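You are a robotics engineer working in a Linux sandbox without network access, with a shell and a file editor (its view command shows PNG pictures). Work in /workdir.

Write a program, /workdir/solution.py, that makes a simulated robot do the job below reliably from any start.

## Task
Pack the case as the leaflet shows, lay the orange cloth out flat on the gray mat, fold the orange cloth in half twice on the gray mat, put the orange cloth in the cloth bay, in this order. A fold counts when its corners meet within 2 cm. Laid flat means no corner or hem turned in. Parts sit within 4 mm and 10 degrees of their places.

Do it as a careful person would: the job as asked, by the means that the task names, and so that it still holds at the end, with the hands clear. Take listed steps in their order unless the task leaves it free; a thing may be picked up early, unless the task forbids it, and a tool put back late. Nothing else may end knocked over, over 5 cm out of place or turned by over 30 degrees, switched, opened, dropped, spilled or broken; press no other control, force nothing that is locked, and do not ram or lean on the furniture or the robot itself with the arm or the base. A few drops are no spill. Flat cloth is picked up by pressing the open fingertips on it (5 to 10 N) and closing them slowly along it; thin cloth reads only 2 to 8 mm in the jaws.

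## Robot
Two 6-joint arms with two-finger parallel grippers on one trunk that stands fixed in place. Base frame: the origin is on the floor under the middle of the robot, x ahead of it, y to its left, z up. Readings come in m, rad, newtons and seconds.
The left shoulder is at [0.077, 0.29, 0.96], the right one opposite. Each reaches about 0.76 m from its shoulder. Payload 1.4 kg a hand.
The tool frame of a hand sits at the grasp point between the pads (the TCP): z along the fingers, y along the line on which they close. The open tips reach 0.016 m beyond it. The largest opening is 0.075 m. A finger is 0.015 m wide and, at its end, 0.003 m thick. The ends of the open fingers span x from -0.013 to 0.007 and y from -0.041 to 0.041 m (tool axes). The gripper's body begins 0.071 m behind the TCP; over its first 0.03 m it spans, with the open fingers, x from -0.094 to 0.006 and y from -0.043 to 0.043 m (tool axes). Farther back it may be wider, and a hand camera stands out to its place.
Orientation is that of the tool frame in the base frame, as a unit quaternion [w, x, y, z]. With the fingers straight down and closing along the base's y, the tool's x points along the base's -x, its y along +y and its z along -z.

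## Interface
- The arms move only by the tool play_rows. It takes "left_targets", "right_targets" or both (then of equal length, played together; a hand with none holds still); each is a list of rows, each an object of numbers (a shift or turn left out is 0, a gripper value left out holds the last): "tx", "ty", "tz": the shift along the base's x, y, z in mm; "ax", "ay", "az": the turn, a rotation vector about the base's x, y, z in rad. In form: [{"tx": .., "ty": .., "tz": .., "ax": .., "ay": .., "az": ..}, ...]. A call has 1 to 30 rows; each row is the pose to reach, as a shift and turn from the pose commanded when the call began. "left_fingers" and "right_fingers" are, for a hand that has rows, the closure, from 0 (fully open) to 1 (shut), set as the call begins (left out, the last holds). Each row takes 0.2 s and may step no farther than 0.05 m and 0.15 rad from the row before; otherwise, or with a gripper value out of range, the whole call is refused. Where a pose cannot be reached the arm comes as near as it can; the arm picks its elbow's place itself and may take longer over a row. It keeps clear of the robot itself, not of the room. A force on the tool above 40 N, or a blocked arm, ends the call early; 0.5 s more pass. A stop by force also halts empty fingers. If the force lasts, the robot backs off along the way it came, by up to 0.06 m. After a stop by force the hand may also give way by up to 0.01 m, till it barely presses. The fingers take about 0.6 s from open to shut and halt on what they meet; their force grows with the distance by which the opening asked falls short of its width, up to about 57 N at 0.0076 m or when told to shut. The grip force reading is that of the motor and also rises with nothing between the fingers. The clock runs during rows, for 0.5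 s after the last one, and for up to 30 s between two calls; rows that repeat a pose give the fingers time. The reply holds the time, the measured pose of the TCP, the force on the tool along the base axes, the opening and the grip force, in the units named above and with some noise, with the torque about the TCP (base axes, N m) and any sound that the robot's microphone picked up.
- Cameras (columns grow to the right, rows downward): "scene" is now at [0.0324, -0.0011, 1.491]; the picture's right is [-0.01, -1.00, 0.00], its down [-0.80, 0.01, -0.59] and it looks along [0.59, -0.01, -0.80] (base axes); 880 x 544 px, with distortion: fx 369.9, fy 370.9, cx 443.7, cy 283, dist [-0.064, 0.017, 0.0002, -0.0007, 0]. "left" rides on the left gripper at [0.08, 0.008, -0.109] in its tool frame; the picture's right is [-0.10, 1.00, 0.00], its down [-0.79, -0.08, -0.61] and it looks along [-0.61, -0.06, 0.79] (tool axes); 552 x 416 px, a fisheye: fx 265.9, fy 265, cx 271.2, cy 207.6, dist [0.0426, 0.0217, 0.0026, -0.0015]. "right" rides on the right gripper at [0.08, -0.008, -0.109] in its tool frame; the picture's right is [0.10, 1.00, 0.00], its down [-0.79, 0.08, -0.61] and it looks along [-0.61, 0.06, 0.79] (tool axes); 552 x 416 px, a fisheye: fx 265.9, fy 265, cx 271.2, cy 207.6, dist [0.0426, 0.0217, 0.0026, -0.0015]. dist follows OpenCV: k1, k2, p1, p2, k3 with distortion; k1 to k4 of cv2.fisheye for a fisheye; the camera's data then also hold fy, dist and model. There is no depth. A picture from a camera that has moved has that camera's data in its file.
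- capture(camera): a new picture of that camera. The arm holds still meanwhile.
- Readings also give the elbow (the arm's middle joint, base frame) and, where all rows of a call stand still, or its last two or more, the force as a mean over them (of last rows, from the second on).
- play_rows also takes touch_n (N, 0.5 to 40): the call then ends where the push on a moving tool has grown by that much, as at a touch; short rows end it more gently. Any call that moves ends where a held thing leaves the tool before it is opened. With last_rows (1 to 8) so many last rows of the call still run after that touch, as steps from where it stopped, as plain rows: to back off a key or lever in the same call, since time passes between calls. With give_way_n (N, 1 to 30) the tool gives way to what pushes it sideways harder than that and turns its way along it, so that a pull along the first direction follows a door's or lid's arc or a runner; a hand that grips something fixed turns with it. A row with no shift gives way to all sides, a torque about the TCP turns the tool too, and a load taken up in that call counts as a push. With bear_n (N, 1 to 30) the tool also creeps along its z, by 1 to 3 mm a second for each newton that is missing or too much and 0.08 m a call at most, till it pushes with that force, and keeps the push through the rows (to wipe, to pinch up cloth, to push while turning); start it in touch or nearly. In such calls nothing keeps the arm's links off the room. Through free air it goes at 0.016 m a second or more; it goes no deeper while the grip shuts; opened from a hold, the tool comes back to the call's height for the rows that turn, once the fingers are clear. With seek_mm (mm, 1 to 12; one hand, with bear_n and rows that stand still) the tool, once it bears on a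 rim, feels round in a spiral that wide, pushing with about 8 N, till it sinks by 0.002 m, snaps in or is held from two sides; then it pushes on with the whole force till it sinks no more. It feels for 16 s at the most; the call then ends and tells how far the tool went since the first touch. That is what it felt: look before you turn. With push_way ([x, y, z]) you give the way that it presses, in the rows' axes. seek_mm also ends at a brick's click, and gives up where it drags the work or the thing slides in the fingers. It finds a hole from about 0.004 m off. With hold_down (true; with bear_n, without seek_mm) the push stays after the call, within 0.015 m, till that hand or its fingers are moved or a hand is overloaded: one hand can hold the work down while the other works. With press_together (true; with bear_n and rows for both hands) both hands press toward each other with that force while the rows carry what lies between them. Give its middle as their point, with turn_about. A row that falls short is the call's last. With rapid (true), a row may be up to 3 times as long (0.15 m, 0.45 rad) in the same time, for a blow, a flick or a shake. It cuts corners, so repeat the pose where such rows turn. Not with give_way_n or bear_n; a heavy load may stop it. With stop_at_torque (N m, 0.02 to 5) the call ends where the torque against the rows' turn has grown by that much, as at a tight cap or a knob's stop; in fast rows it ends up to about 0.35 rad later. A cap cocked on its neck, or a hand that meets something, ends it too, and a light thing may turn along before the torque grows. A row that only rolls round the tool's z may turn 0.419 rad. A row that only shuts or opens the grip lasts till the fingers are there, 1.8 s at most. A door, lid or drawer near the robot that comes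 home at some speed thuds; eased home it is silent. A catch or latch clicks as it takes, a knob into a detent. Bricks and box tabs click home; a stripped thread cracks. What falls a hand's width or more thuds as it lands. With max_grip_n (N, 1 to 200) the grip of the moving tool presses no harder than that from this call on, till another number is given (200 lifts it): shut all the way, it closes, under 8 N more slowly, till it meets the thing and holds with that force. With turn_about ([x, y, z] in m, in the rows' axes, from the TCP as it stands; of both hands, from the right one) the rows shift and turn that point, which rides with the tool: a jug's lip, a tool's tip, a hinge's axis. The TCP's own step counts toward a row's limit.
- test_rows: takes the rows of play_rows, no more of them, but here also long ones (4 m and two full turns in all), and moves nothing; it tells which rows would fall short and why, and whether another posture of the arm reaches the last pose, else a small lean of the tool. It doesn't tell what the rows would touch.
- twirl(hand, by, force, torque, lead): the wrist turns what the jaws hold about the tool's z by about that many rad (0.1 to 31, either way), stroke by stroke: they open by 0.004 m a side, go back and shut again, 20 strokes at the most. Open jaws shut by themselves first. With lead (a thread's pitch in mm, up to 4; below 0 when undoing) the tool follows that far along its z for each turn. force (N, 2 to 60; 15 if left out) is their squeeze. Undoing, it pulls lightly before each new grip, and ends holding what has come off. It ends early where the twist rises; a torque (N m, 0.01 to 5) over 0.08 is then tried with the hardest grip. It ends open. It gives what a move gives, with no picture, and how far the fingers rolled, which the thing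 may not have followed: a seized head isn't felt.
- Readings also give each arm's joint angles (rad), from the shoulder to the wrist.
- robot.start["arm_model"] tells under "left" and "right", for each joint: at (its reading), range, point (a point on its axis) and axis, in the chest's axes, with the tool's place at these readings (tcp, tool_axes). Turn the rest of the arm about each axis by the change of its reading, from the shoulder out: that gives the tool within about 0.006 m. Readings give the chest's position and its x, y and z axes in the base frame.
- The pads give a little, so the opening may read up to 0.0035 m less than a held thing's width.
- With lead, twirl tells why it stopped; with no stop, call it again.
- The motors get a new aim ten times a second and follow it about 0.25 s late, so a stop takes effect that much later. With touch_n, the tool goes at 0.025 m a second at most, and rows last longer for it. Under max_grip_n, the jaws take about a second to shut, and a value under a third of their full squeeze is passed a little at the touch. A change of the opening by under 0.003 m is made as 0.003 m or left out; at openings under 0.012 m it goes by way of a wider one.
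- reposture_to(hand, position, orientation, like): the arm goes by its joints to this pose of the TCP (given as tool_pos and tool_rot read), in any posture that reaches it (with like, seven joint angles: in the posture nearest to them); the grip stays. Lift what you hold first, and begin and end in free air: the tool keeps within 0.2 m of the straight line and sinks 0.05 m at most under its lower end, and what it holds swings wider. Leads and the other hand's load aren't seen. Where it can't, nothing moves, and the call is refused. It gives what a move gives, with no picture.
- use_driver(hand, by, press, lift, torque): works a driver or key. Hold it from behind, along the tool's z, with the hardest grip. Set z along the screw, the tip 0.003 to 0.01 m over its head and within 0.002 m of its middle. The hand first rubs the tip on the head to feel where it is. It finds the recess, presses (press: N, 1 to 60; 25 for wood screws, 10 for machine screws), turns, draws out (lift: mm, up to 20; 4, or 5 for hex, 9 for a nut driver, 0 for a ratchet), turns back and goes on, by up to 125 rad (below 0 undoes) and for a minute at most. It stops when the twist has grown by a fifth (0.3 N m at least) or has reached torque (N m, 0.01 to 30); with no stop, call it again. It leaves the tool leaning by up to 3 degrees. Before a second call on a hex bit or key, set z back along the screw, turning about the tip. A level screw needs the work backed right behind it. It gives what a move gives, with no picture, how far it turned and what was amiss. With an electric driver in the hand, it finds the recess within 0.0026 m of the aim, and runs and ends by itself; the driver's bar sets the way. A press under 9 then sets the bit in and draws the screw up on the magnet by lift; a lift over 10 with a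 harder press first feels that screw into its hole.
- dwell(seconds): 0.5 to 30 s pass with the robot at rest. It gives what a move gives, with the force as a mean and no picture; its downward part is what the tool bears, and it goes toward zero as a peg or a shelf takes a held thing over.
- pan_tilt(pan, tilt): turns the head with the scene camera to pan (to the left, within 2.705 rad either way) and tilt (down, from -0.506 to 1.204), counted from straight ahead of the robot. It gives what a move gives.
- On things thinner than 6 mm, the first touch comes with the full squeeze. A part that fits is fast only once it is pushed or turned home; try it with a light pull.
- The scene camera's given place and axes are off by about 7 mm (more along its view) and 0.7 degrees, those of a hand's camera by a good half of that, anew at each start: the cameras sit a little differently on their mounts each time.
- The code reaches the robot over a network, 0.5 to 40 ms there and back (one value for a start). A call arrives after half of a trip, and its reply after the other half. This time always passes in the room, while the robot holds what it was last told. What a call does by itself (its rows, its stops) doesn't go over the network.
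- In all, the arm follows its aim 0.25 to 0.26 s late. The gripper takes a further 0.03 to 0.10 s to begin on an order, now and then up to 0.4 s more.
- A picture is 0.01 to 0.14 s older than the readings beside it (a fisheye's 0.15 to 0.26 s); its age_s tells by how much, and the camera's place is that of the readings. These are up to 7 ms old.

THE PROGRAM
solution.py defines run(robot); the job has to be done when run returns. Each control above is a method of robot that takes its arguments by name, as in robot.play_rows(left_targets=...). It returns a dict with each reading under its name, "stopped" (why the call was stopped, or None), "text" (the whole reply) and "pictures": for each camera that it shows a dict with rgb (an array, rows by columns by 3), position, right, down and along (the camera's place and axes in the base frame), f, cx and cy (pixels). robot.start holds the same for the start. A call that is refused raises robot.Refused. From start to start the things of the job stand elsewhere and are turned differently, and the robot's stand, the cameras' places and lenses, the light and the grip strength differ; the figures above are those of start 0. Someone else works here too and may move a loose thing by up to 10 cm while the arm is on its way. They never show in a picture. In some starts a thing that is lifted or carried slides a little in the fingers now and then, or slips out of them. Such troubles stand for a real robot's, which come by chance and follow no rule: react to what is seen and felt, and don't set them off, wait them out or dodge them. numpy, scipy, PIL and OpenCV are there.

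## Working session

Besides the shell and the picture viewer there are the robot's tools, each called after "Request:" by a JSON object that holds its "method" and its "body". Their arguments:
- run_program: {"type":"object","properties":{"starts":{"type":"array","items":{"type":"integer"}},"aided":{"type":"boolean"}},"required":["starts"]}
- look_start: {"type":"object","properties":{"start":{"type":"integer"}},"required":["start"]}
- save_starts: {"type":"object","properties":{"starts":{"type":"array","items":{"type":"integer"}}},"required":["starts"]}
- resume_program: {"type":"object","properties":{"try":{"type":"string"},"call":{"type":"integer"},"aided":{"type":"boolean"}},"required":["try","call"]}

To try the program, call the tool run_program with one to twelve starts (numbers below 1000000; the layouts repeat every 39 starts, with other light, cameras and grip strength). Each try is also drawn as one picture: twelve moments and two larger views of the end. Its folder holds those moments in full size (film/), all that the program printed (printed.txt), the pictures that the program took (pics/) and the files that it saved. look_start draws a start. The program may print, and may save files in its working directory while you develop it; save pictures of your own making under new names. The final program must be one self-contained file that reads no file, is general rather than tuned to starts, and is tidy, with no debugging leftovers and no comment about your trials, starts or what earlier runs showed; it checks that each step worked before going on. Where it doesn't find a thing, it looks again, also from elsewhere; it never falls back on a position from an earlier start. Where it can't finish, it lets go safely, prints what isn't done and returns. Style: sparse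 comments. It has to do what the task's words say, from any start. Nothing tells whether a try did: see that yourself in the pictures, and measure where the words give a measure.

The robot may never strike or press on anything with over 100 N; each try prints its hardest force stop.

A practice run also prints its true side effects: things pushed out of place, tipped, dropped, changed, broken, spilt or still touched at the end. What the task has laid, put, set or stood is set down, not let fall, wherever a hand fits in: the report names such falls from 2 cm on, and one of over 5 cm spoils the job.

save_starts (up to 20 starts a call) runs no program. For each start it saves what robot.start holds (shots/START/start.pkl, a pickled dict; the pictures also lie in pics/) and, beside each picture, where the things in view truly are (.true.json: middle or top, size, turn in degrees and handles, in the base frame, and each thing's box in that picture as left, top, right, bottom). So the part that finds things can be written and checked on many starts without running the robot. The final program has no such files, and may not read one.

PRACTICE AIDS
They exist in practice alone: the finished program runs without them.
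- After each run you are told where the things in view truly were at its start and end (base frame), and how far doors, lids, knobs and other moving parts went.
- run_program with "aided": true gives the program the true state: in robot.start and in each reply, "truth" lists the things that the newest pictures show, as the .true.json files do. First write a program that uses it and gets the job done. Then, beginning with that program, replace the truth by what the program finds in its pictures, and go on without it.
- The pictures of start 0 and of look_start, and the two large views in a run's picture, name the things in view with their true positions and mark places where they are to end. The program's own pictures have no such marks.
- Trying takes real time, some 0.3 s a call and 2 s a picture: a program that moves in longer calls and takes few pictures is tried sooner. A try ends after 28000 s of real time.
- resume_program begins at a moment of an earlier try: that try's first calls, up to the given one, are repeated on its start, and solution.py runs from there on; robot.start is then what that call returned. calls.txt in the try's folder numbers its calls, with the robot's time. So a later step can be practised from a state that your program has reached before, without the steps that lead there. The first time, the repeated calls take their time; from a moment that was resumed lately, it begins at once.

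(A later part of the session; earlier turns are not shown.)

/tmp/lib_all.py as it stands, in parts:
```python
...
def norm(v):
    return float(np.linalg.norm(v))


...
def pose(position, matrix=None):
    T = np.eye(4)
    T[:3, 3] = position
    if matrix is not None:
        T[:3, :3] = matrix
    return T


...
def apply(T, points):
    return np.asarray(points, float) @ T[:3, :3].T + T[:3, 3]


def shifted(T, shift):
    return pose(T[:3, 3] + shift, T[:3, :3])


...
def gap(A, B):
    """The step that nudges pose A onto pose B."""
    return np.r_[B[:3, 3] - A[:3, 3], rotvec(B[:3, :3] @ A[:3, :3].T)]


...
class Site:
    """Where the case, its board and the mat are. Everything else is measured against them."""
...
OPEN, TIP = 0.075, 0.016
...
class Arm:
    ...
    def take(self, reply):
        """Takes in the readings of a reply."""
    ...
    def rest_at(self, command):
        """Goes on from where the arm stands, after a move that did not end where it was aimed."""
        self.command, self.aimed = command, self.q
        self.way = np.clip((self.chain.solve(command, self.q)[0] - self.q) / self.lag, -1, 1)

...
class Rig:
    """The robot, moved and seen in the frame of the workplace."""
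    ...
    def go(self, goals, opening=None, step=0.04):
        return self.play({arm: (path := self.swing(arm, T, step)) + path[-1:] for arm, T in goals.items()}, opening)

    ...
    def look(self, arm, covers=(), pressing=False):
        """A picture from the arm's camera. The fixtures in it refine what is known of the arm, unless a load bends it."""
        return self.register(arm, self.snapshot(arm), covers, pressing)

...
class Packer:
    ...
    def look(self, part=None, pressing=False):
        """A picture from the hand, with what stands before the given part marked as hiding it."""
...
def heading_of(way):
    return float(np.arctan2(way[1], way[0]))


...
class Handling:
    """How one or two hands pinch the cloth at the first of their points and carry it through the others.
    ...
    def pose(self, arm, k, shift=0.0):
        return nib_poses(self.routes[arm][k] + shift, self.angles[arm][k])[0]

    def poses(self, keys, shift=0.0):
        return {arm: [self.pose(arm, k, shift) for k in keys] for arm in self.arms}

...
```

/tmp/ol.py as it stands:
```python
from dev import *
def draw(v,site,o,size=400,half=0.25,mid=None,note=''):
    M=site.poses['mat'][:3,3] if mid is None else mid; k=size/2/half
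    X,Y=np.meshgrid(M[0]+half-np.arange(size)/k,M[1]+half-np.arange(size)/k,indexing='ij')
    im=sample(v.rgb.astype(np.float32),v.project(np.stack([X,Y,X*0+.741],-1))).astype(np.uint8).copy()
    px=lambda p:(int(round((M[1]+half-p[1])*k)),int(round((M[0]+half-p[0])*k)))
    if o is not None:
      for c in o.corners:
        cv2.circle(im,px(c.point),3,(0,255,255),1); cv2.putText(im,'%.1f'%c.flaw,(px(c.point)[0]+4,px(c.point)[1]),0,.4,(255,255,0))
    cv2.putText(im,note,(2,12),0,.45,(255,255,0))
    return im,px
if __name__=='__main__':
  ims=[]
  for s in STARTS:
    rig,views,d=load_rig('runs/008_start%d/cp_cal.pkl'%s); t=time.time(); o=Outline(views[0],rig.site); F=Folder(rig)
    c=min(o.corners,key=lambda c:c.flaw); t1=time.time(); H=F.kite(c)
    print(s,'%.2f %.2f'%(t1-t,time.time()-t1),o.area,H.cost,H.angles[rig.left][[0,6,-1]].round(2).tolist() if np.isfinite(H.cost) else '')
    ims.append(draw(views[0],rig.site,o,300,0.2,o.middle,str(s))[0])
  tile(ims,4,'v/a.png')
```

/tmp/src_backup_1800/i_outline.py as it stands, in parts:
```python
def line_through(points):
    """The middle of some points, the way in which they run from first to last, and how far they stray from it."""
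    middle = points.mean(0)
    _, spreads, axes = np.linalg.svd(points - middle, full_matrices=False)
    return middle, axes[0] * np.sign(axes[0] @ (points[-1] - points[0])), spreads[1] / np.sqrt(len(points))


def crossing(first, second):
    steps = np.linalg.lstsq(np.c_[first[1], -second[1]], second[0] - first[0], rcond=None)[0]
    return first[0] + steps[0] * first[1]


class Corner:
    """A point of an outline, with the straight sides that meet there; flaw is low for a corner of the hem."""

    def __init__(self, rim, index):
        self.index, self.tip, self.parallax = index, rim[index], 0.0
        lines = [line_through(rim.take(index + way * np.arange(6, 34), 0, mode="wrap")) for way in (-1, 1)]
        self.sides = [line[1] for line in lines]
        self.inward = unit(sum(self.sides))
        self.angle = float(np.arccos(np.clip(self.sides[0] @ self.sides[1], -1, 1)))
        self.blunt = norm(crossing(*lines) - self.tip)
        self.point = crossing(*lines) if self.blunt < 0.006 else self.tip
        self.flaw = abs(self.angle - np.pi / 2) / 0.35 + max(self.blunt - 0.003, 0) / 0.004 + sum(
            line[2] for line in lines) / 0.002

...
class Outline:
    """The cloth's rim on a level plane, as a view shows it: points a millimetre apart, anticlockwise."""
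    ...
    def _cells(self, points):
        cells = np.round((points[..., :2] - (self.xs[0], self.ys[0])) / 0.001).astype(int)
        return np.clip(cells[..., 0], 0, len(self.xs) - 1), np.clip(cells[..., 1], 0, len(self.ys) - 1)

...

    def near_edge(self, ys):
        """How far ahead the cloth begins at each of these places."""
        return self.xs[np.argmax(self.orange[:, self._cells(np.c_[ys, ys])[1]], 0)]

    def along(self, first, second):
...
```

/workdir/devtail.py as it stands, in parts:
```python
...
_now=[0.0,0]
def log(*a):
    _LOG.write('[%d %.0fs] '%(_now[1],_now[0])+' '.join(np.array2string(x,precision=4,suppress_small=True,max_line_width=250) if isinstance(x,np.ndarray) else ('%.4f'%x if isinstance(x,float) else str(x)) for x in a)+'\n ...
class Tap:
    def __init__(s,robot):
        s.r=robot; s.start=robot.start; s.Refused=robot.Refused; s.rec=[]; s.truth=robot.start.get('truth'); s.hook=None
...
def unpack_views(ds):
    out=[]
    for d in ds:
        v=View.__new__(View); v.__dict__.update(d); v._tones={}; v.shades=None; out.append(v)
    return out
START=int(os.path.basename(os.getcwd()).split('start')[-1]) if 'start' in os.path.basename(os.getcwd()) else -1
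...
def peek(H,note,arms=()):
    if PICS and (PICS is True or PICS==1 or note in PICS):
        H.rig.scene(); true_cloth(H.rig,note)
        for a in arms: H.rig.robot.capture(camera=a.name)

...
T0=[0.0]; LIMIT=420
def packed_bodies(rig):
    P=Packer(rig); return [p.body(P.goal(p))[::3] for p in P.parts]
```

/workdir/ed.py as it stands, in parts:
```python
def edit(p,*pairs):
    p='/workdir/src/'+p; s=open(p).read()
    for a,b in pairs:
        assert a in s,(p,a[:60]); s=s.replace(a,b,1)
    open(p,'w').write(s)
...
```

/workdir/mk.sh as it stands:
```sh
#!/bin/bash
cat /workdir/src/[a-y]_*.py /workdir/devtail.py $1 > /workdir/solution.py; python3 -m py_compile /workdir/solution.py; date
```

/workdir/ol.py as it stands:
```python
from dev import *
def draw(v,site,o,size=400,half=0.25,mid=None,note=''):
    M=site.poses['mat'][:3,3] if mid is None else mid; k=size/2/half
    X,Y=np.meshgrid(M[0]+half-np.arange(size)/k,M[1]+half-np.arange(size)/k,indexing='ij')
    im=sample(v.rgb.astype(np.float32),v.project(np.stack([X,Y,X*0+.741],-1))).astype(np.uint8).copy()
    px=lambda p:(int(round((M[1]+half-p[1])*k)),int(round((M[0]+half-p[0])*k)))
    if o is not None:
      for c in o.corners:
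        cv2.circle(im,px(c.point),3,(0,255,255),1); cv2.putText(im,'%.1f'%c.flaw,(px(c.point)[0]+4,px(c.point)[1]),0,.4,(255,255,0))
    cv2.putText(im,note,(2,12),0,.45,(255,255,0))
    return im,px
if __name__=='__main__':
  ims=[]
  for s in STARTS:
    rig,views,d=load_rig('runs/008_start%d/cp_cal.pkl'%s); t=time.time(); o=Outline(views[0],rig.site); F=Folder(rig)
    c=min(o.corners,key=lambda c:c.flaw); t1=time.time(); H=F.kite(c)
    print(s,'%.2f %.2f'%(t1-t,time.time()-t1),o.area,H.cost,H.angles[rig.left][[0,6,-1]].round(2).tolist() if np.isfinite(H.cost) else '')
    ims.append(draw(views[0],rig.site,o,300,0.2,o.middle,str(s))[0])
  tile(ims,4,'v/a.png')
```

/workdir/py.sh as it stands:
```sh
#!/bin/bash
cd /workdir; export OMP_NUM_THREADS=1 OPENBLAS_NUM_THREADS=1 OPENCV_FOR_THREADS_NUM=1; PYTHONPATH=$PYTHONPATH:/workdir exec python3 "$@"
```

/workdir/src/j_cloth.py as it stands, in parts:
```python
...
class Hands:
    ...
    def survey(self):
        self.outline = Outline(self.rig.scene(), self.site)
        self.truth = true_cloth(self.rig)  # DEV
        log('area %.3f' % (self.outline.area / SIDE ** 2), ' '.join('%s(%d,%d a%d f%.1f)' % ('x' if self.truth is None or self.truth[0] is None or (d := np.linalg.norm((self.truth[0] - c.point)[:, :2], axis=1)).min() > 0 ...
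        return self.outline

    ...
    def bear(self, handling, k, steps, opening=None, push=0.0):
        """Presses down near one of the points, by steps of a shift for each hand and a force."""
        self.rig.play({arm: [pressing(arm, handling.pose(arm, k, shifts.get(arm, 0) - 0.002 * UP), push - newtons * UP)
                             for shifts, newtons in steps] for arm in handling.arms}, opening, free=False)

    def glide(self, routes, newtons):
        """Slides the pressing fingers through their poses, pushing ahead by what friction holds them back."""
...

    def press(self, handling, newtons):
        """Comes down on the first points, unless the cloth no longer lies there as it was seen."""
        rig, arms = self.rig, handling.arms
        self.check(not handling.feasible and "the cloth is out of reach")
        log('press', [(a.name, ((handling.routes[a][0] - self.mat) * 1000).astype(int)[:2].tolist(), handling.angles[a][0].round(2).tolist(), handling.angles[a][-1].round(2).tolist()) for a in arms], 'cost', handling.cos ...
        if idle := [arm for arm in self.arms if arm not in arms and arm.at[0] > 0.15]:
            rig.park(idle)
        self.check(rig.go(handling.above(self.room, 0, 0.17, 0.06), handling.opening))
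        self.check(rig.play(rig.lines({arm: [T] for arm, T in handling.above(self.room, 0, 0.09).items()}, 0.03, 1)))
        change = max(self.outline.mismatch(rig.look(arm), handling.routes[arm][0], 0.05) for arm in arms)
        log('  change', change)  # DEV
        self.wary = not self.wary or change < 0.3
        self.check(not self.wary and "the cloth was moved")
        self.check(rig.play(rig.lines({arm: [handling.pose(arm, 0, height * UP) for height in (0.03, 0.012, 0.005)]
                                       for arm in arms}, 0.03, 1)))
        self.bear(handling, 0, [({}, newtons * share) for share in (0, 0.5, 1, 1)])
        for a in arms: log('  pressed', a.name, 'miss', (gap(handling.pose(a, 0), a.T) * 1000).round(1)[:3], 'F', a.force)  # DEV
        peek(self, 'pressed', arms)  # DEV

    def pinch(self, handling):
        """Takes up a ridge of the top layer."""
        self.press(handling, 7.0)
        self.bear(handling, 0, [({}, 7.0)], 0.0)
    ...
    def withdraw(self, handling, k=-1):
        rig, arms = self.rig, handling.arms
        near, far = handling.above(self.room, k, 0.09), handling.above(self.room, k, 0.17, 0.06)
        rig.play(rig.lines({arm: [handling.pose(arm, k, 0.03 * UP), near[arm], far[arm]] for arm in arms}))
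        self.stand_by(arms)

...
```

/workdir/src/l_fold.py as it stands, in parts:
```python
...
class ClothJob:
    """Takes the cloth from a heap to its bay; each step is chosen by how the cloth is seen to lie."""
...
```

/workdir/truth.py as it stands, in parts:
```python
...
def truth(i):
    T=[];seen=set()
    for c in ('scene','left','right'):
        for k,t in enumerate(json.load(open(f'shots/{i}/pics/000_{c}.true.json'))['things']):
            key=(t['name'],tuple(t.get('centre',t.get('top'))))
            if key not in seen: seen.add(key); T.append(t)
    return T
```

View /workdir/v/d.png

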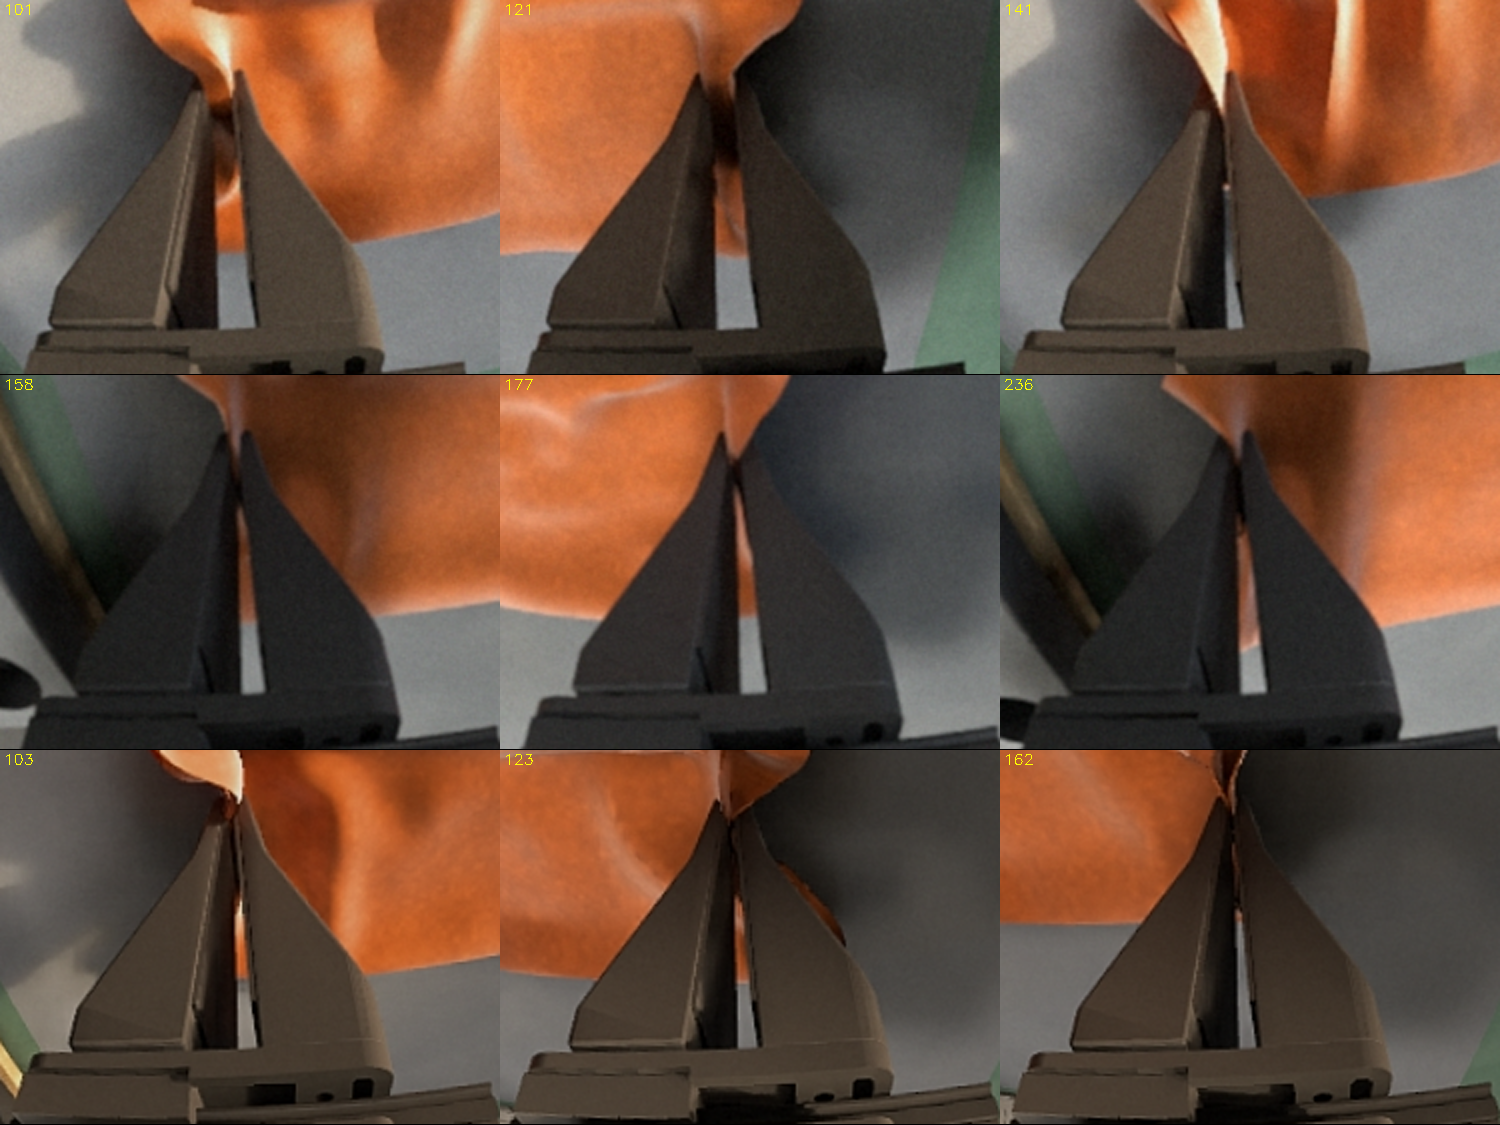

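```bash
cd /workdir; sed -n 60,421p src/c_arm.py
```

```text
        w, x, y, z = reply[self.name + "_tool_rot"]
        self.width = reply[self.name + "_gripper_width"]
        self.squeeze = reply[self.name + "_gripper_force"]
        self.force = np.array(reply.get(self.name + "_mean force", reply[self.name + "_contact_force"]), float)
        joints = np.array(reply[self.name + "_joint angles"])[self.chain.used]
        self.set_reading(pose(reply[self.name + "_tool_pos"], Rotation.from_quat([x, y, z, w]).as_matrix()), joints)

    def set_reading(self, T, near):
        q = self.chain.solve(T, near)[0]
        keep = np.exp(-norm(q - self.q) / 0.6)
        self.errors[-6:] *= keep
        self.cov[-6:] *= keep
        self.cov[:, -6:] *= keep
        self.cov[-6:, -6:] += np.diag(self.DOUBT[-6:] ** 2) * (1 - keep ** 2)
        self.heading = np.clip(self.heading + (q - self.q) / 0.01, -1, 1)
        self.q, self.read = q, T

    def rest_at(self, command):
        """Goes on from where the arm stands, after a move that did not end where it was aimed."""
        self.command, self.aimed = command, self.q
        self.way = np.clip((self.chain.solve(command, self.q)[0] - self.q) / self.lag, -1, 1)

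    def _model(self, q, heading):
        """The true tool pose at these readings, its Jacobian and its rates by the learnt errors."""
        T, J, points = self.chain.forward(q)
        masses = np.array([points[2], points[3], apply(T, (-0.035, 0, -0.09))])
        share = np.array([[0, 0, 0], [0.8, 0.8, 1], [0, 0.8, 1], [0, 0, 1], [0, 0, 1], [0, 0, 1]])
        lever = np.sum(share[..., None] * (masses - points[:, None]), 1)
        load = np.sum(J[3:].T * np.cross(lever, -UP), 1) / 0.3 - (0, 2, 1.6, 0, 0, 0)
        e = self.errors
        T, J, points = self.chain.forward(q + e[:6] + e[6:12] * load + e[12:18] * heading)
        at = T[:3, 3]
        rates = [J, J * load, J * heading, twist_rates(at, self.base)]
        for i in range(1, 5):
            axis, link = J[3:, i], unit(np.cross(J[3:, i], np.cross(points[i + 1] - points[i], J[3:, i])))
            rates.append(twist_rates(at, points[i], np.c_[axis, link, np.cross(axis, link)]))
        rates = np.hstack(rates + [twist_rates(at, at, T[:3, :3]), np.eye(6)])
        return nudged(T, rates[:, 18:] @ e[18:]), J, rates

    def true_at(self, q):
        return self._model(q, self.heading)[0]

    @property
    def T(self):
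        return self.true_at(self.q)

    @property
    def at(self):
        return self.T[:3, 3]

    def doubt(self):
        rates = self._model(self.q, self.heading)[2]
        return rates @ self.cov @ rates.T

    def learn(self, T, information):
        """Takes in a measured true pose of the tool."""
        noise = np.linalg.inv(information + np.eye(6)) + spread(0.0002, 0.0008)
        before = self.errors.copy()
        for _ in range(3):
            guess, _, rates = self._model(self.q, self.heading)
            gain = self.cov @ rates.T @ np.linalg.inv(rates @ self.cov @ rates.T + noise)
            self.errors = before + gain @ (gap(guess, T) + rates @ (self.errors - before))
        self.cov = self.cov - gain @ rates @ self.cov
        self.cov = (self.cov + self.cov.T) / 2

    def joints_for(self, T, near=None):
        """The readings at which the tool truly has this pose, and their margin to the joints' ends."""
        if near is None:
            near = self.guess(T)
        aim, margin = self.chain.forward(near)[0], -1.0
        for _ in range(4):
            miss = gap(self.true_at(near), T)
            aim = nudged(aim, miss)
            near, margin = self.chain.solve(aim, near)
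            if norm(miss) < 0.004 or margin <= -1:
                break
        return near, margin

    def guess(self, T):
        """Joint angles from which the solver finds the elbow-up posture."""
        q, bend, _ = self.chain.postures(T)
        return q[0] - self.errors[:6] + vec(0, -0.5, 1, -0.5, 0, 0) * max(0.5 - bend[0], 0)

    def ease(self, T):
        """How far the joints stay from their ends and the elbow from straight at this pose; negative: out of reach."""
        q, margin = self.joints_for(T)
        shoulder, elbow, wrist = self.chain.forward(q)[2][1:4]
        return min(margin - 0.06, np.arccos(unit(elbow - shoulder) @ unit(wrist - elbow)) - 0.4)

    def hide_fingers(self, view):
        T, width = view.T @ inverse(self.mount), view.opening
        for side in (-1, 1):
            view.cover(apply(T, on_finger(np.vstack([FINGER_BACK[:2], FINGER_FACE]), side, width)), 2)
            view.cover(apply(T, on_finger(np.vstack([FINGER_BACK[1:], FINGER_FACE[2:], FINGER_ROOT]), side, width)))
        rail = np.array([(0.008, y, -0.064) for y in np.linspace(-0.065, 0.065, 5)]
                        + [(0.008, y, -0.16) for y in (-0.06, 0.0, 0.06)])
        view.cover(apply(T, rail))

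    def fit_mount(self, views):
        """Finds where the camera sits from the fingers' outline in its pictures."""
        T, cov = pose(self.mount[:3, 3]), spread(0.004, 0.005)
        for view in views:
            view.T = self.mount

        def edges_of(moved, view):
            return placed(finger_edges(view.opening), moved @ inverse(T))

        fit = Fit(views, edges_of, search_pose(views, edges_of, T, cov), cov, (4, 3, 2, 2), T)
        if fit.share > 0.4:
            self.mount = T @ inverse(fit.T) @ self.mount
        return fit.share > 0.4


class Unfinished(Exception):
    """A step that could not be done."""


class Rig:
    """The robot, moved and seen in the frame of the workplace."""

    ROW_KEYS = ("tx", "ty", "tz", "ax", "ay", "az")

    def __init__(self, robot):
        self.robot = robot
        self.arms = {name: Arm(name, robot.start) for name in HANDS}
        self.left, self.right = self.arms["left"], self.arms["right"]
        self.site, self.reply, self.scene_fix = None, robot.start, np.eye(4)

    def _take(self, reply):
        self.reply = reply
        for arm in self.arms.values():
            arm.take(reply)
        return reply

    def _rows(self, arm, poses):
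        return [dict(zip(self.ROW_KEYS, map(float, gap(arm.command, T) * (1e3, 1e3, 1e3, 1, 1, 1)))) for T in poses]

    @staticmethod
    def _commands(arm, path, pace):
        """Poses to command for a path of joint angles, each joint led by what its friction holds it back."""
        poses, last, way = [], arm.command, arm.way
        for before, q in zip([arm.aimed] + path, path):
            way = np.clip(way + (q - before) / 0.0015, -1, 1)
            T = arm.chain.forward(q + arm.lag * way)[0]
            step = gap(last, T)
            last = nudged(last, step / max(1.0, norm(step[:3]) / 0.049 / pace, norm(step[3:]) / 0.148 / pace))
            poses.append(last)
        return poses, way

    def play(self, paths, opening=None, free=True, **options):
        """Plays paths of joint angles, {arm: [q, ...]}; returns why it stopped, or None."""
        count = max(len(path) for path in paths.values())
        for first in range(0, count, 30):
            call, plans = dict(options), {}
            for arm, path in paths.items():
                path = (list(path) + [path[-1]] * count)[first:min(first + 30, count)]
                plans[arm] = (arm.command, path[-1], *self._commands(arm, path, 3 if options.get("rapid") else 1))
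                call[arm.name + "_targets"] = self._rows(arm, plans[arm][2])
                width = opening.get(arm) if isinstance(opening, dict) else opening
                if width is not None:
                    call[arm.name + "_fingers"] = float(np.clip(1 - width / OPEN, 0, 1))
            reply = self._take(self.robot.play_rows(**call))
            stopped = reply["stopped"] or ("as far as the arm can" in reply["text"] and "the arm fell short") or None
            for arm, (began, goal, poses, way) in plans.items():
                if stopped:
                    arm.rest_at(arm.read if "measured" in stopped else self._command_at_stop(arm, [began] + poses))
                else:
                    arm.command, arm.aimed, arm.way = poses[-1], goal, way
                    if free:
                        self._trim(arm, goal)
            if stopped:
                return stopped
        return None

    @staticmethod
    def _command_at_stop(arm, poses):
        line = np.array([T[:3, 3] for T in poses])
        nearest = poses[int(np.argmin(np.linalg.norm(line - arm.read[:3, 3], axis=1)))]
        way = unit(line[-1] - line[0])
        return shifted(nearest, way * (way @ (arm.read[:3, 3] - nearest[:3, 3])))

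    @staticmethod
    def _trim(arm, goal):
        """Puts a part of the last miss down to a commanded pose that is not where it was thought to be."""
        miss = gap(arm.chain.forward(goal)[0], arm.read)
        arm.command = nudged(arm.command, miss * (0.8 if norm(miss[:3]) > 0.006 else 0.25))

    @staticmethod
    def counts(marks, step):
        """Rows needed between the poses, each a step (or 3.5 times that in rad) long."""
        ways = [gap(a, b) for a, b in zip(marks, marks[1:])]
        return [int(np.ceil(max(norm(way[:3]) / step, norm(way[3:]) / min(3.5 * step + 0.02, 0.12), 1e-6)))
                for way in ways]

    def line(self, arm, poses, step=0.03, start=None, counts=None):
        """Joint angles along straight lines through the poses."""
        path, q = [], arm.aimed if start is None else start
        marks = [arm.true_at(q)] + list(poses)
        for now, T, count in zip(marks, poses, self.counts(marks, step) if counts is None else counts):
            for k in range(count):
                q, margin = arm.joints_for(nudged(now, gap(now, T) * (k + 1) / count), q)
                if margin < -0.03:
                    raise Unfinished("a pose is out of the %s arm's reach" % arm.name)
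                path.append(q)
        return path

    def lines(self, routes, step=0.03, rest=0):
        """Paths that take the arms through their poses, {arm: [T, ...]}, in step with each other."""
        counts = np.max([self.counts([arm.true_at(arm.aimed)] + poses, step) for arm, poses in routes.items()], 0)
        paths = {arm: self.line(arm, poses, counts=counts) for arm, poses in routes.items()}
        return {arm: path + path[-1:] * rest for arm, path in paths.items()}

    def swing(self, arm, T, step=0.04, start=None):
        """Joint angles along an easy arc to the pose."""
        q = arm.aimed if start is None else start
        goal, margin = arm.joints_for(T)
        if margin < -0.03:
            raise Unfinished("a pose is out of the %s arm's reach" % arm.name)
        marks = [arm.chain.forward(q + (goal - q) * s)[0] for s in np.linspace(0, 1, 7)]
        ways = np.array([gap(a, b) for a, b in zip(marks, marks[1:])])
        cost = np.maximum(np.linalg.norm(ways[:, :3], axis=1) / step, np.linalg.norm(ways[:, 3:], axis=1) / (3 * step))
        count = int(np.ceil(6 * cost.max() + 1e-6))
        return [q + (goal - q) * s for s in np.r_[np.arange(1, count), count - 0.3, count] / count]

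    def move(self, arm, poses, step=0.03, opening=None, rest=0, **options):
        path = self.line(arm, poses, step)
        return self.play({arm: path + path[-1:] * rest}, opening, **options)

    def go(self, goals, opening=None, step=0.04):
        return self.play({arm: (path := self.swing(arm, T, step)) + path[-1:] for arm, T in goals.items()}, opening)

    def hold(self, arms, opening=None, rows=1, **options):
        """Stands still, so that the fingers can act."""
        call = dict(options)
        for arm in arms:
            call[arm.name + "_targets"] = [{"tx": 0.0}] * rows
            if opening is not None:
                call[arm.name + "_fingers"] = float(np.clip(1 - opening / OPEN, 0, 1))
        return self._take(self.robot.play_rows(**call))

    def line_up(self, arm, T, tolerance, tries=4):
        """Comes down onto a pose by the same short way each time, aiming off by what it missed the time before."""
        aim, aside = T, 0.002 * unit(np.cross(UP, T[:3, 3] - arm.base))
        for _ in range(tries):
            top = shifted(aim, aside + 0.007 * UP)
            stopped = self.move(arm, [top, top, shifted(aim, 0.004 * UP), aim], 0.02, rest=1, free=False)
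            miss = gap(arm.T, T)
            log('   line up', miss * 1000)  # DEV
            if stopped or norm(miss[:3] * (1, 1, 0.4)) < tolerance:
                break
            aim = nudged(aim, miss * (0.85 if norm(miss[:3]) > 0.0025 else 0.4))
        return stopped

    def reachable(self, arm, path):
        """Whether the robot itself finds these joint angles in reach and clear of its own body."""
        picks = [path[i] for i in np.unique(np.linspace(0, len(path) - 1, 30).astype(int))]
        rows = self._rows(arm, [arm.chain.forward(q)[0] for q in picks])
        try:
            return "short" not in self.robot.test_rows(**{arm.name + "_targets": rows})["text"]
        except self.robot.Refused:
            return False

    def snapshot(self, arm):
        view = View(self.robot.capture(camera=arm.name)["pictures"][arm.name])
        arm.set_reading(view.told @ inverse(arm.told_mount), arm.q)
        view.q, view.heading, view.opening = arm.q, arm.heading, arm.width
        return view

    def look(self, arm, covers=(), pressing=False):
        """A picture from the arm's camera. The fixtures in it refine what is known of the arm, unless a load bends it."""
        return self.register(arm, self.snapshot(arm), covers, pressing)

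    def register(self, arm, view, covers=(), pressing=False):
        view.T = arm.T @ arm.mount
        arm.hide_fingers(view)
        open_view = view.blind
        for body in covers:
            view.cover(body)
        cov = 2 * arm.doubt() + (spread(0.003, 0.012) if pressing else spread(0.0007, 0.003))
        vague = np.sqrt(np.trace(cov[3:, 3:])) > 0.014
        fit = self.site.locate(view, arm.at, cov, search=vague)
        if not fit.good and not vague:
            fit = self.site.locate(view, arm.at, 9 * cov, search=True)
        if fit.good and not pressing:
            arm.learn(view.T @ inverse(arm.mount), fit.information / 2)
            view.T = arm.T @ arm.mount
        view.tool, view.blind, view.located = view.T @ inverse(arm.mount), open_view, fit.good
        return view

    def scene(self):
        view = View(self.robot.capture(camera="scene")["pictures"]["scene"])
        view.T = view.told @ self.scene_fix
        if self.site is None:
            self.site = Site(view)
        else:
            self.site.locate(view, apply(self.site.poses["case"], TABLE_Z * UP), spread(0.003, 0.004))
        self.scene_fix = inverse(view.told) @ view.T
        return view

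    def face(self, point):
        """Turns the head to a point."""
        way = point - View(self.robot.start["pictures"]["scene"]).eye
        tilt = np.arctan2(-way[2], np.hypot(way[0], way[1]))
        self._take(self.robot.pan_tilt(pan=float(np.arctan2(way[1], way[0])), tilt=float(min(tilt, 1.2))))

    def park(self, arms, opening=None):
        """Swings the arms out to the sides, out of the scene camera's way."""
        self.go({arm: pose(arm.base * (1, 1, 0) + (0.05, 0.27 * arm.side, 0.96), facing_down(1.4 * arm.side))
                 for arm in arms}, opening)

    def hover(self, arm, point, yaw=0.0, lean=0.0):
        """The most upright pose in reach at a point; yaw and lean count from the arm's own direction."""
        bearing = np.arctan2(*(point - arm.base)[1::-1])
        for extra in np.arange(0.0, 1.0, 0.1):
            T = pose(point, rot_z(bearing) @ rot([0, -lean - extra, 0]) @ facing_down(yaw))
            if arm.ease(T) > 0.06:
                break
        return T

    def calibrate(self):
        """Finds the fixtures, then learns each arm's errors from pictures of them. Returns all the views."""
        self.go({arm: shifted(arm.T, (0, 0, max(0.0, 0.97 - arm.at[2]))) for arm in self.arms.values()}, OPEN)
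        self.park(self.arms.values())
        for point in ((0.36, -0.14), (0.4, 0.0), (0.33, -0.25), (0.3, -0.1)):
            self.face(vec(*point, TABLE_Z))
            self.site = None
            overview = self.scene()
            if self.site.found:
                break
        else:
            raise Unfinished("the case and the mat were not found")
        case, mat = self.site.poses["case"], self.site.poses["mat"]
        tours = {
            self.right: [(case, (-0.03, -0.03, 0.93), 0.0, 0.075), (case, (-0.05, 0.02, 0.88), 0.9, 0.05),
                         (case, (0.06, -0.21, 0.95), 0.5, 0.075), (case, (-0.02, -0.25, 0.95), -0.9, 0.04),
                         (case, (-0.04, -0.26, 0.96), 1.2, 0.075)],
            self.left: [(mat, (-0.03, -0.17, 0.95), -0.5, 0.075), (mat, (-0.02, -0.1, 0.9), 0.3, 0.04),
                        (mat, (0.02, 0.0, 0.96), 0.0, 0.06), (mat, (-0.04, 0.1, 0.92), -1.0, 0.075)]}
        views = {}
        for arm, tour in tours.items():
            views[arm] = []
            for frame, point, yaw, opening in tour:
                self.go({arm: self.hover(arm, apply(frame, point), yaw)}, opening)
                views[arm].append(self.snapshot(arm))
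            self.park([arm], OPEN)
        for arm in tours:
            if not arm.fit_mount(views[arm]):
                raise Unfinished("the %s hand's fingers were not made out" % arm.name)
        for final in (False, True):
            for arm in tours:
                arm.forget()
                for view in views[arm]:
                    arm.recall(view)
                    self.register(arm, view)
                arm.take(self.reply)
            located = [overview] + [view for arm in tours for view in views[arm] if view.located]
            for _ in range(0 if final else 3):
                self.site.adjust(located)
        self.scene_fix = inverse(overview.told) @ overview.T
        if any(sum(view.located for view in views[arm]) < 2 for arm in tours):
            raise Unfinished("the hands' cameras did not find the case and the mat")
        return [overview] + views[self.right]
```

```bash
cd /workdir; grep -n "area\|DO \|SETB" runs/038_start11/log.txt | head -16 | cut -c1-220; grep -n "area" runs/038_start11/log.txt | head -8 | sed -E 's/.*\[([0-9]+) .*/\1/' | tr '\n' ' '; cat osheet.py | head -30
```

```text
2:[6 15s] area 0.312 2(49,-1 a79 f1.2) x(56,200 a97 f1.4) 0(0,228 a44 f4.9) 3(-97,141 a94 f0.7) 
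6:[8 15s] DO lay 4.2205
25:[40 68s] area 0.598 x(-28,-29 a122 f1.8) x(162,-80 a72 f3.0) 3(185,-71 a84 f2.6) 2(161,179 a80 f1.4) 1(-63,96 a101 f0.7) [218 252 239 129]
29:[42 68s] DO drag 4.7885
35:[53 99s] area 0.513 1(48,-100 a106 f1.0) x(119,-159 a94 f1.1) x(254,-47 a64 f3.2) 2(86,135 a79 f1.1) 
39:[56 105s] DO lay -1.7059
58:[83 142s] area 0.741 x(-154,-71 a118 f1.7) x(72,-69 a98 f0.7) x(99,86 a118 f3.2) x(-103,176 a144 f7.2) 2(-127,181 a88 f0.7) [226 157 245 254]
63:[85 142s] DO lay 6.8394
82:[111 182s] area 0.810 0(74,-121 a88 f0.3) x(99,109 a114 f2.5) x(-109,176 a137 f6.9) 2(-133,179 a80 f1.8) 1(-153,-62 a93 f0.5) [235 232 243 242]
92:[122 201s] area 0.903 1(-93,-41 a99 f0.9) 0(154,-73 a84 f0.5) x(153,159 a140 f3.6) x(-62,205 a161 f11.0) 2(-89,206 a90 f0.6) [250 232 246 247]
96:[124 201s] DO lay 5.5552
115:[150 237s] area 0.890 1(-127,-75 a89 f0.3) 0(116,-99 a87 f0.3) x(64,161 a156 f4.4) 2(-134,175 a82 f1.0) [244 266 199 251]
120:[152 237s] DO lay 5.3596
139:[178 275s] area 0.891 1(-122,-83 a94 f0.5) 0(120,-85 a87 f0.3) 2(-143,176 a69 f2.4) 
144:[180 275s] DO lay 7.2026
163:[206 322s] area 0.891 1(-140,-84 a121 f1.9) 0(67,-127 a90 f0.2) x(100,103 a138 f3.3) x(-113,174 a141 f7.7) 2(-133,176 a93 f1.2) [212 233 245 261]
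6 218 53 226 235 250 244 178 # osheet.py out cols size run[:calls] ...  top-down scene views with outline corners and true corners
from ol import *
import re,ast
out,cols,size=sys.argv[1],int(sys.argv[2]),int(sys.argv[3]); ims=[]
for a in sys.argv[4:]:
    run,_,calls=a.partition(':'); run='runs/'+run; V=pickle.load(open(run+'/views.pkl','rb')); site=Site.__new__(Site); site.__dict__.update(V.pop('site')); txt=open(run+'/log.txt').read()
    for n in ([int(c) for c in calls.split(',')] if calls else [n for n in V if not V[n]['fisheye']]):
        v=unpack_views([V[n]])[0]; o=Outline(v,site); m=re.search(r'\[%d \d+s\].*TRUE open (\S+) top \S+ corners (.*)'%n,txt)
        half=float(os.environ.get('HALF',0.25)); mid=o.middle if 'HALF' in os.environ and o.area>0.001 else None
        im,px=draw(v,site,None if 'NOC' in os.environ else o,size,half,mid,note='%s:%d %s'%(run.split('start')[-1],n,m[1][:4] if m else ''))
        if m:
            for k,c in enumerate(ast.literal_eval(m[2])): p=px(apply(site.poses['mat'],vec(*c)/1000)); cv2.drawMarker(im,p,(0,0,255),0,6); cv2.putText(im,str(k),(p[0]-10,p[1]+12),0,.4,(80,80,255))
        ims.append(im)
    while not calls and len(ims)%cols: ims.append(ims[0]*0)
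tile(ims,cols,out)
```

```bash
cd /workdir; NOC=1 HALF=0.19 ./py.sh osheet.py v/a.png 3 480 038_start11:40,53,83,111,122,150
```

```text
(no output)
```

View /workdir/v/a.png

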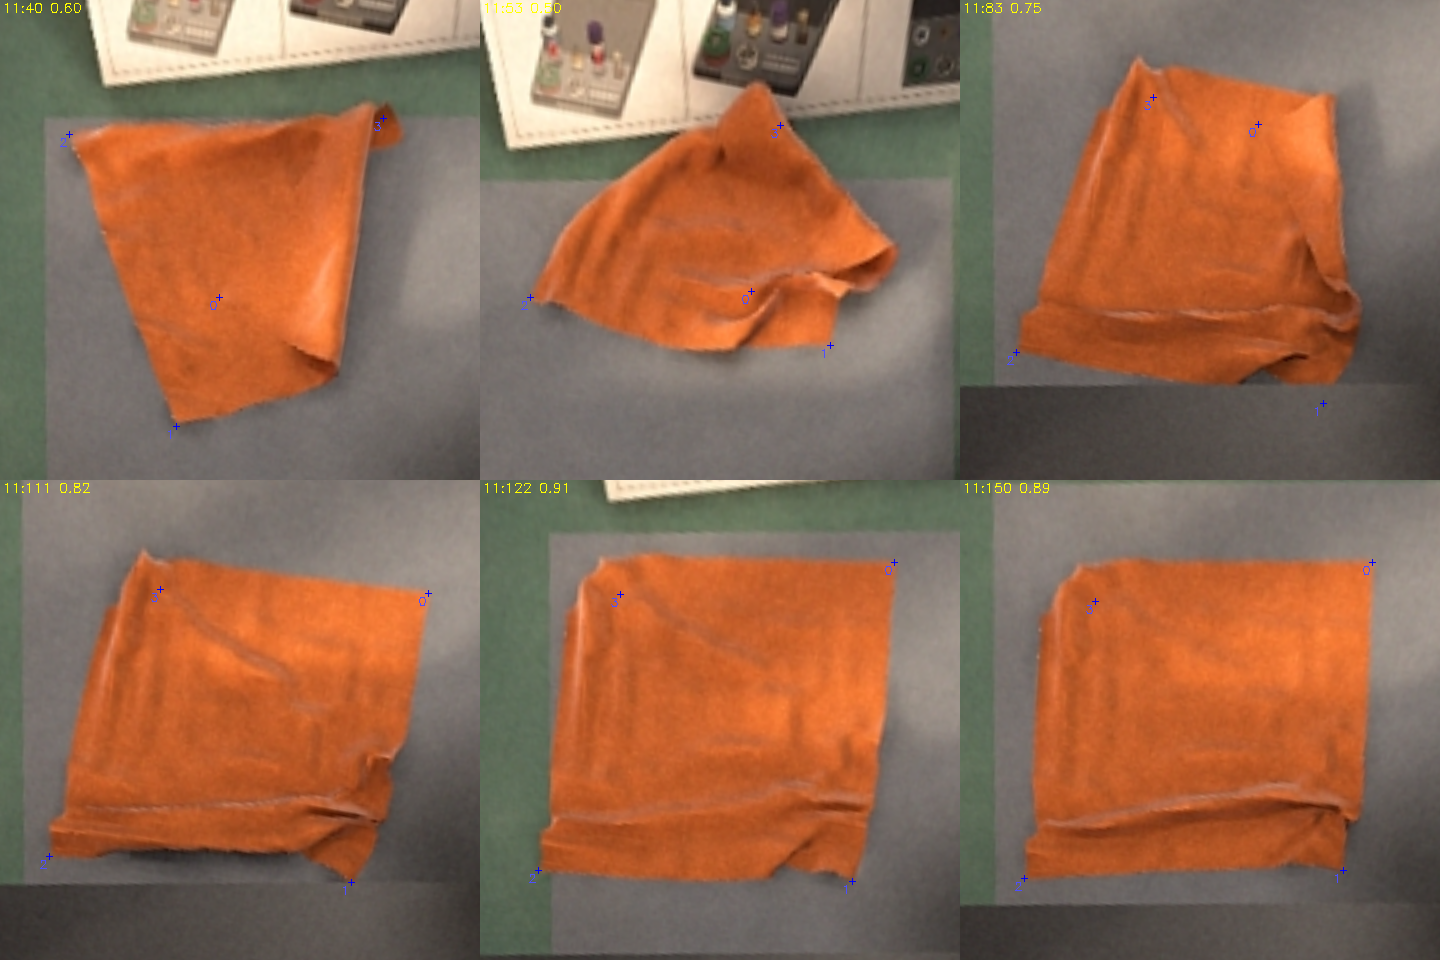

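```bash
cd /workdir; cat > e_tmp.py <<'E'
from ed import *
edit('i_outline.py',
('''    def __init__(self, rim, index):
        self.index, self.tip, self.parallax = index, rim[index], 0.0
        lines = [line_through(rim.take(index + way * np.arange(6, 34), 0, mode="wrap")) for way in (-1, 1)]
''','''    def __init__(self, rim, index, steps=np.arange(6, 34)):
        self.index, self.tip, self.parallax = index, rim[index], 0.0
        lines = [line_through(rim.take(index + way * steps, 0, mode="wrap")) for way in (-1, 1)]
'''),
('''        self.blunt = norm(crossing(*lines) - self.tip)
        self.point = crossing(*lines) if self.blunt < 0.006 else self.tip
''','''        self.apex = crossing(*lines)
        self.blunt = norm(self.apex - self.tip)
        self.point = self.apex if self.blunt < 0.006 else self.tip
'''),
('''    def near_edge(self, ys):
        """How far ahead the cloth begins at each of these places."""
        return self.xs[np.argmax(self.orange[:, self._cells(np.c_[ys, ys])[1]], 0)]
''','''    def ears(self):
        """Where a cloth that lies open has a corner turned in: the middle of each crease, with the hems that point beyond it."""
        box, ears = cv2.boxPoints(cv2.minAreaRect(np.float32(self.rim[:, :2]))), []
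        for way in box - box.mean(0):
            ear = Corner(self.rim, np.argmax(self.rim[:, :2] @ way), np.arange(45, 100))
            ear = Corner(self.rim, np.argmin(np.linalg.norm(self.rim - ear.apex, axis=1)), np.arange(45, 100))
            if (0.006 < (ear.tip - ear.apex) @ ear.inward < 0.05 and abs(ear.angle - np.pi / 2) < 0.45
                    and not any(corner.flaw < 2 and norm(corner.tip - ear.tip) < 0.025 for corner in self.corners)):
                ears.append(ear)
        return ears
'''))
edit('j_cloth.py',
('''    def press(self, handling, newtons):
        """Comes down on the first points, unless the cloth no longer lies there as it was seen."""
''','''    def come_down(self, handling):
        """Goes down to the first points, unless the cloth no longer lies there as it was seen."""
'''),
('''                                       for arm in arms}, 0.03, 1)))
        self.bear(handling, 0, [({}, newtons * share) for share in (0, 0.5, 1, 1)])
        for a in arms: log('  pressed', a.name, 'miss', (gap(handling.pose(a, 0), a.T) * 1000).round(1)[:3], 'F', a.force)  # DEV
        peek(self, 'pressed', arms)  # DEV
''','''                                       for arm in arms}, 0.03, 1)))

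    def press(self, handling, newtons):
        self.come_down(handling)
        self.bear(handling, 0, [({}, newtons * share) for share in (0, 0.5, 1, 1)])
        for a in handling.arms: log('  pressed', a.name, 'miss', (gap(handling.pose(a, 0), a.T) * 1000).round(1)[:3], 'F', a.force)  # DEV
        peek(self, 'pressed', handling.arms)  # DEV
'''))
E
python3 e_tmp.py
cat >> devtail.py <<'E'

def thaw(robot,n):
    """go on from a resumed moment that has no checkpoint"""
    _,d=pickle.load(open('/workdir/runs/008_start%d/cp_cal.pkl'%START,'rb')); robot.start=d['start']; robot.start0=d['start']; rig=Rig(robot); _now[1]=n
    rig.site=Site.__new__(Site); rig.site.__dict__.update(d['site']); rig.scene_fix=d['fix']
    r=robot.dwell(seconds=0.5); T0[0]=_now[0]
    for k,a in rig.arms.items():
        for key in ('errors','cov','mount'): setattr(a,key,d['arms'][k][key])
        a.take(r); a.rest_at(a.read)
    return rig
E
cat > /tmp/t5.py <<'E'
from dev import *
import glob,re,ast
for run in sorted(glob.glob('runs/03[2-9]_start*')):
    V=pickle.load(open(run+'/views.pkl','rb')); site=Site.__new__(Site); site.__dict__.update(V.pop('site')); txt=open(run+'/log.txt').read()
    k=0
    for m in re.finditer(r'\[(\d+) \d+s\]  TRUE open (\S+) top \S+ corners (.*)',txt):
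        n=int(m[1])
        if float(m[2])<0.75 or n not in V: continue
        k+=1
        if k>9: break
        o=Outline(unpack_views([V[n]])[0],site); E=o.ears(); c=apply(site.poses['mat'],np.array(ast.literal_eval(m[3]))/1000)
        inside=[int(np.linalg.norm((o.rim-p)[:,:2],axis=1).min()*1000) for p in c]
        if E or max(inside)>6: print(run[5:],n,m[2][:4],inside,[(int(np.linalg.norm((c-e.tip)[:,:2],axis=1).argmin()),int(e.blunt*1000)) for e in E])
E
./py.sh /tmp/t5.py; grep -n "^12[01] " runs/038_start11/calls.txt | cut -c1-100; ls runs | tail -3
```

```text
032_start1 51 0.79 [0, 3, 3, 2] [(0, 14)]
032_start32 72 0.91 [3, 5, 2, 4] [(1, 11)]
036_start8 49 0.84 [28, 37, 1, 3] []
037_start7 54 0.88 [2, 3, 3, 3] [(3, 6)]
038_start11 83 0.75 [30, 15, 3, 19] [(1, 42), (3, 13)]
038_start11 111 0.82 [2, 2, 3, 20] [(1, 21), (3, 11)]
038_start11 122 0.91 [2, 3, 4, 26] [(1, 16), (3, 24)]
038_start11 150 0.89 [3, 2, 3, 27] [(3, 25)]
038_start11 178 0.89 [2, 2, 2, 27] [(3, 25)]
038_start11 206 0.89 [4, 3, 3, 27] [(3, 23)]
038_start11 235 0.89 [3, 2, 3, 16] [(3, 14)]
038_start11 263 0.85 [4, 2, 2, 21] [(3, 15)]
038_start11 291 0.82 [4, 2, 3, 26] [(3, 18)]
039_start19 72 0.90 [1, 2, 2, 4] [(3, 18)]
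039_start19 94 0.91 [3, 2, 3, 2] [(3, 15)]
039_start19 105 0.94 [3, 2, 3, 5] [(3, 7)]
120:120 199.9 s play_rows
121:121 200.9 s pan_tilt
039_start19
039_start4
039_start7
```

```bash
cd /workdir; cat > /tmp/x.py <<'E'
PICS=()
def depth(H):
    o=H.survey(); c=H.truth[0]; E=o.ears()
    log('DEPTH',[int(np.linalg.norm((o.rim-p)[:,:2],axis=1).min()*1000) for p in c],[(int(np.linalg.norm((c-e.tip)[:,:2],axis=1).argmin()),int(e.blunt*1000)) for e in E])
    return o,[e for e in E if np.linalg.norm((c-e.tip)[:,:2],axis=1).argmin()==3]
def experiment(robot):
    rig=thaw(robot,121); J=ClothJob(rig,packed_bodies(rig)); H=J.hands
    rig.go({arm: shifted(arm.T,(0,0,0.01)) for arm in H.arms},OPEN)
    for arm in H.arms: rig.look(arm)
    for i in range(4):
        o,E=depth(H)
        if not E: break
        e=E[0]; route=[e.tip+0.007*e.inward,e.tip+(0.03+e.blunt)*e.inward]
        h=min((Handling(H.room,{arm:route},{arm:heading_of(e.inward)},opening=0.0,slack=0.6,rolls=(0,)) for arm in H.arms),key=lambda h:h.cost)
        H.press(h,6.0); H.glide(h.poses([0,1]),6.0); H.withdraw(h)
    depth(H)
E
./mk.sh /tmp/x.py
```

```text
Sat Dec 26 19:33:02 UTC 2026
```

Request:
{"method": "resume_program", "body": {"try": "038_start11", "call": 121, "aided": true}}

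```text
start 11: the program ran to its end; ended at 204 s after 5 calls; force stops 0; side effects: none; picture: runs/040_start11/film.png
truly, at the start (base frame, m): splicing block middle [0.434, -0.67, 0.755], turned 62.0 degrees; leader roll middle [0.207, -0.484, 0.757], turned 75.0 degrees; leader roll middle [0.252, -0.6, 0.756], turned 1.0 degrees; splicing roll middle [0.301, -0.478, 0.757], turned 39.0 degrees; head brush middle [0.297, -0.68, 0.775], turned 38.0 degrees; oil bottle middle [0.369, -0.494, 0.786], turned 21.0 degrees; head cleaner bottle middle [0.481, -0.498, 0.787], turned -90.0 degrees; swab tube middle [0.492, -0.585, 0.788], turned 2.0 degrees; orange cloth middle [0.332, 0.11, 0.757], its own corners [[0.339, 0.215, 0.741], [0.339, 0.137, 0.74], [0.395, -0.011, 0.741], [0.249, 0.132, 0.741]], 31% lying open; gray mat top [0.345, -0.01, 0.74], turned -90.0 degrees; cloth bay top [0.408, -0.332, 0.753], turned -90.0 degrees; case board middle [0.345, -0.41, 0.744], turned -90.0 degrees; tape care case middle [0.345, -0.332, 0.774], turned -90.0 degrees; case leaflet middle [0.664, -0.058, 0.873], turned -84.0 degrees
truly, at the end (base frame, m): splicing block middle [0.434, -0.67, 0.755], turned 62.0 degrees; leader roll middle [0.207, -0.484, 0.757], turned 75.0 degrees; leader roll middle [0.252, -0.6, 0.756], turned 1.0 degrees; splicing roll middle [0.301, -0.478, 0.757], turned 39.0 degrees; head brush middle [0.297, -0.68, 0.775], turned 38.0 degrees; oil bottle middle [0.369, -0.494, 0.786], turned 21.0 degrees; head cleaner bottle middle [0.481, -0.498, 0.787], turned -90.0 degrees; swab tube middle [0.492, -0.585, 0.788], turned 2.0 degrees; orange cloth middle [0.375, 0.057, 0.742], its own corners [[0.499, -0.084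, 0.741], [0.247, -0.049, 0.741], [0.257, 0.199, 0.741], [0.475, 0.133, 0.741]], 91% lying open; gray mat top [0.345, -0.01, 0.74], turned -90.0 degrees; cloth bay top [0.408, -0.332, 0.753], turned -90.0 degrees; tape care case middle [0.345, -0.332, 0.774], turned -90.0 degrees; case board middle [0.345, -0.41, 0.744], turned -90.0 degrees
ution.py", line 2643, in run
    try: experiment(robot)
         ~~~~~~~~~~^^^^^^^
  File "solution.py", line 2707, in experiment
    o,E=depth(H)
        ~~~~~^^^
  File "solution.py", line 2699, in depth
    o=H.survey(); c=H.truth[0]; E=o.ears()
  File "solution.py", line 2115, in survey
    self.truth = true_cloth(self.rig)  # DEV
                 ~~~~~~~~~~^^^^^^^^^^
  File "solution.py", line 2666, in true_cloth
    T=rig.robot.truth; m=[t for t in rig.robot.start['truth'] if t['name']=='gray mat'][0]['top']
                                     ~~~~~~~~~~~~~~~^^^^^^^^^
KeyError: 'truth'
```

```bash
cd /workdir; sed -i "s/m=\[t for t in rig.robot.start\['truth'\] if/m=[t for t in rig.robot.start.get('truth',T) if/" devtail.py; ./mk.sh /tmp/x.py
```

```text
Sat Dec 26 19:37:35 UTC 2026
```

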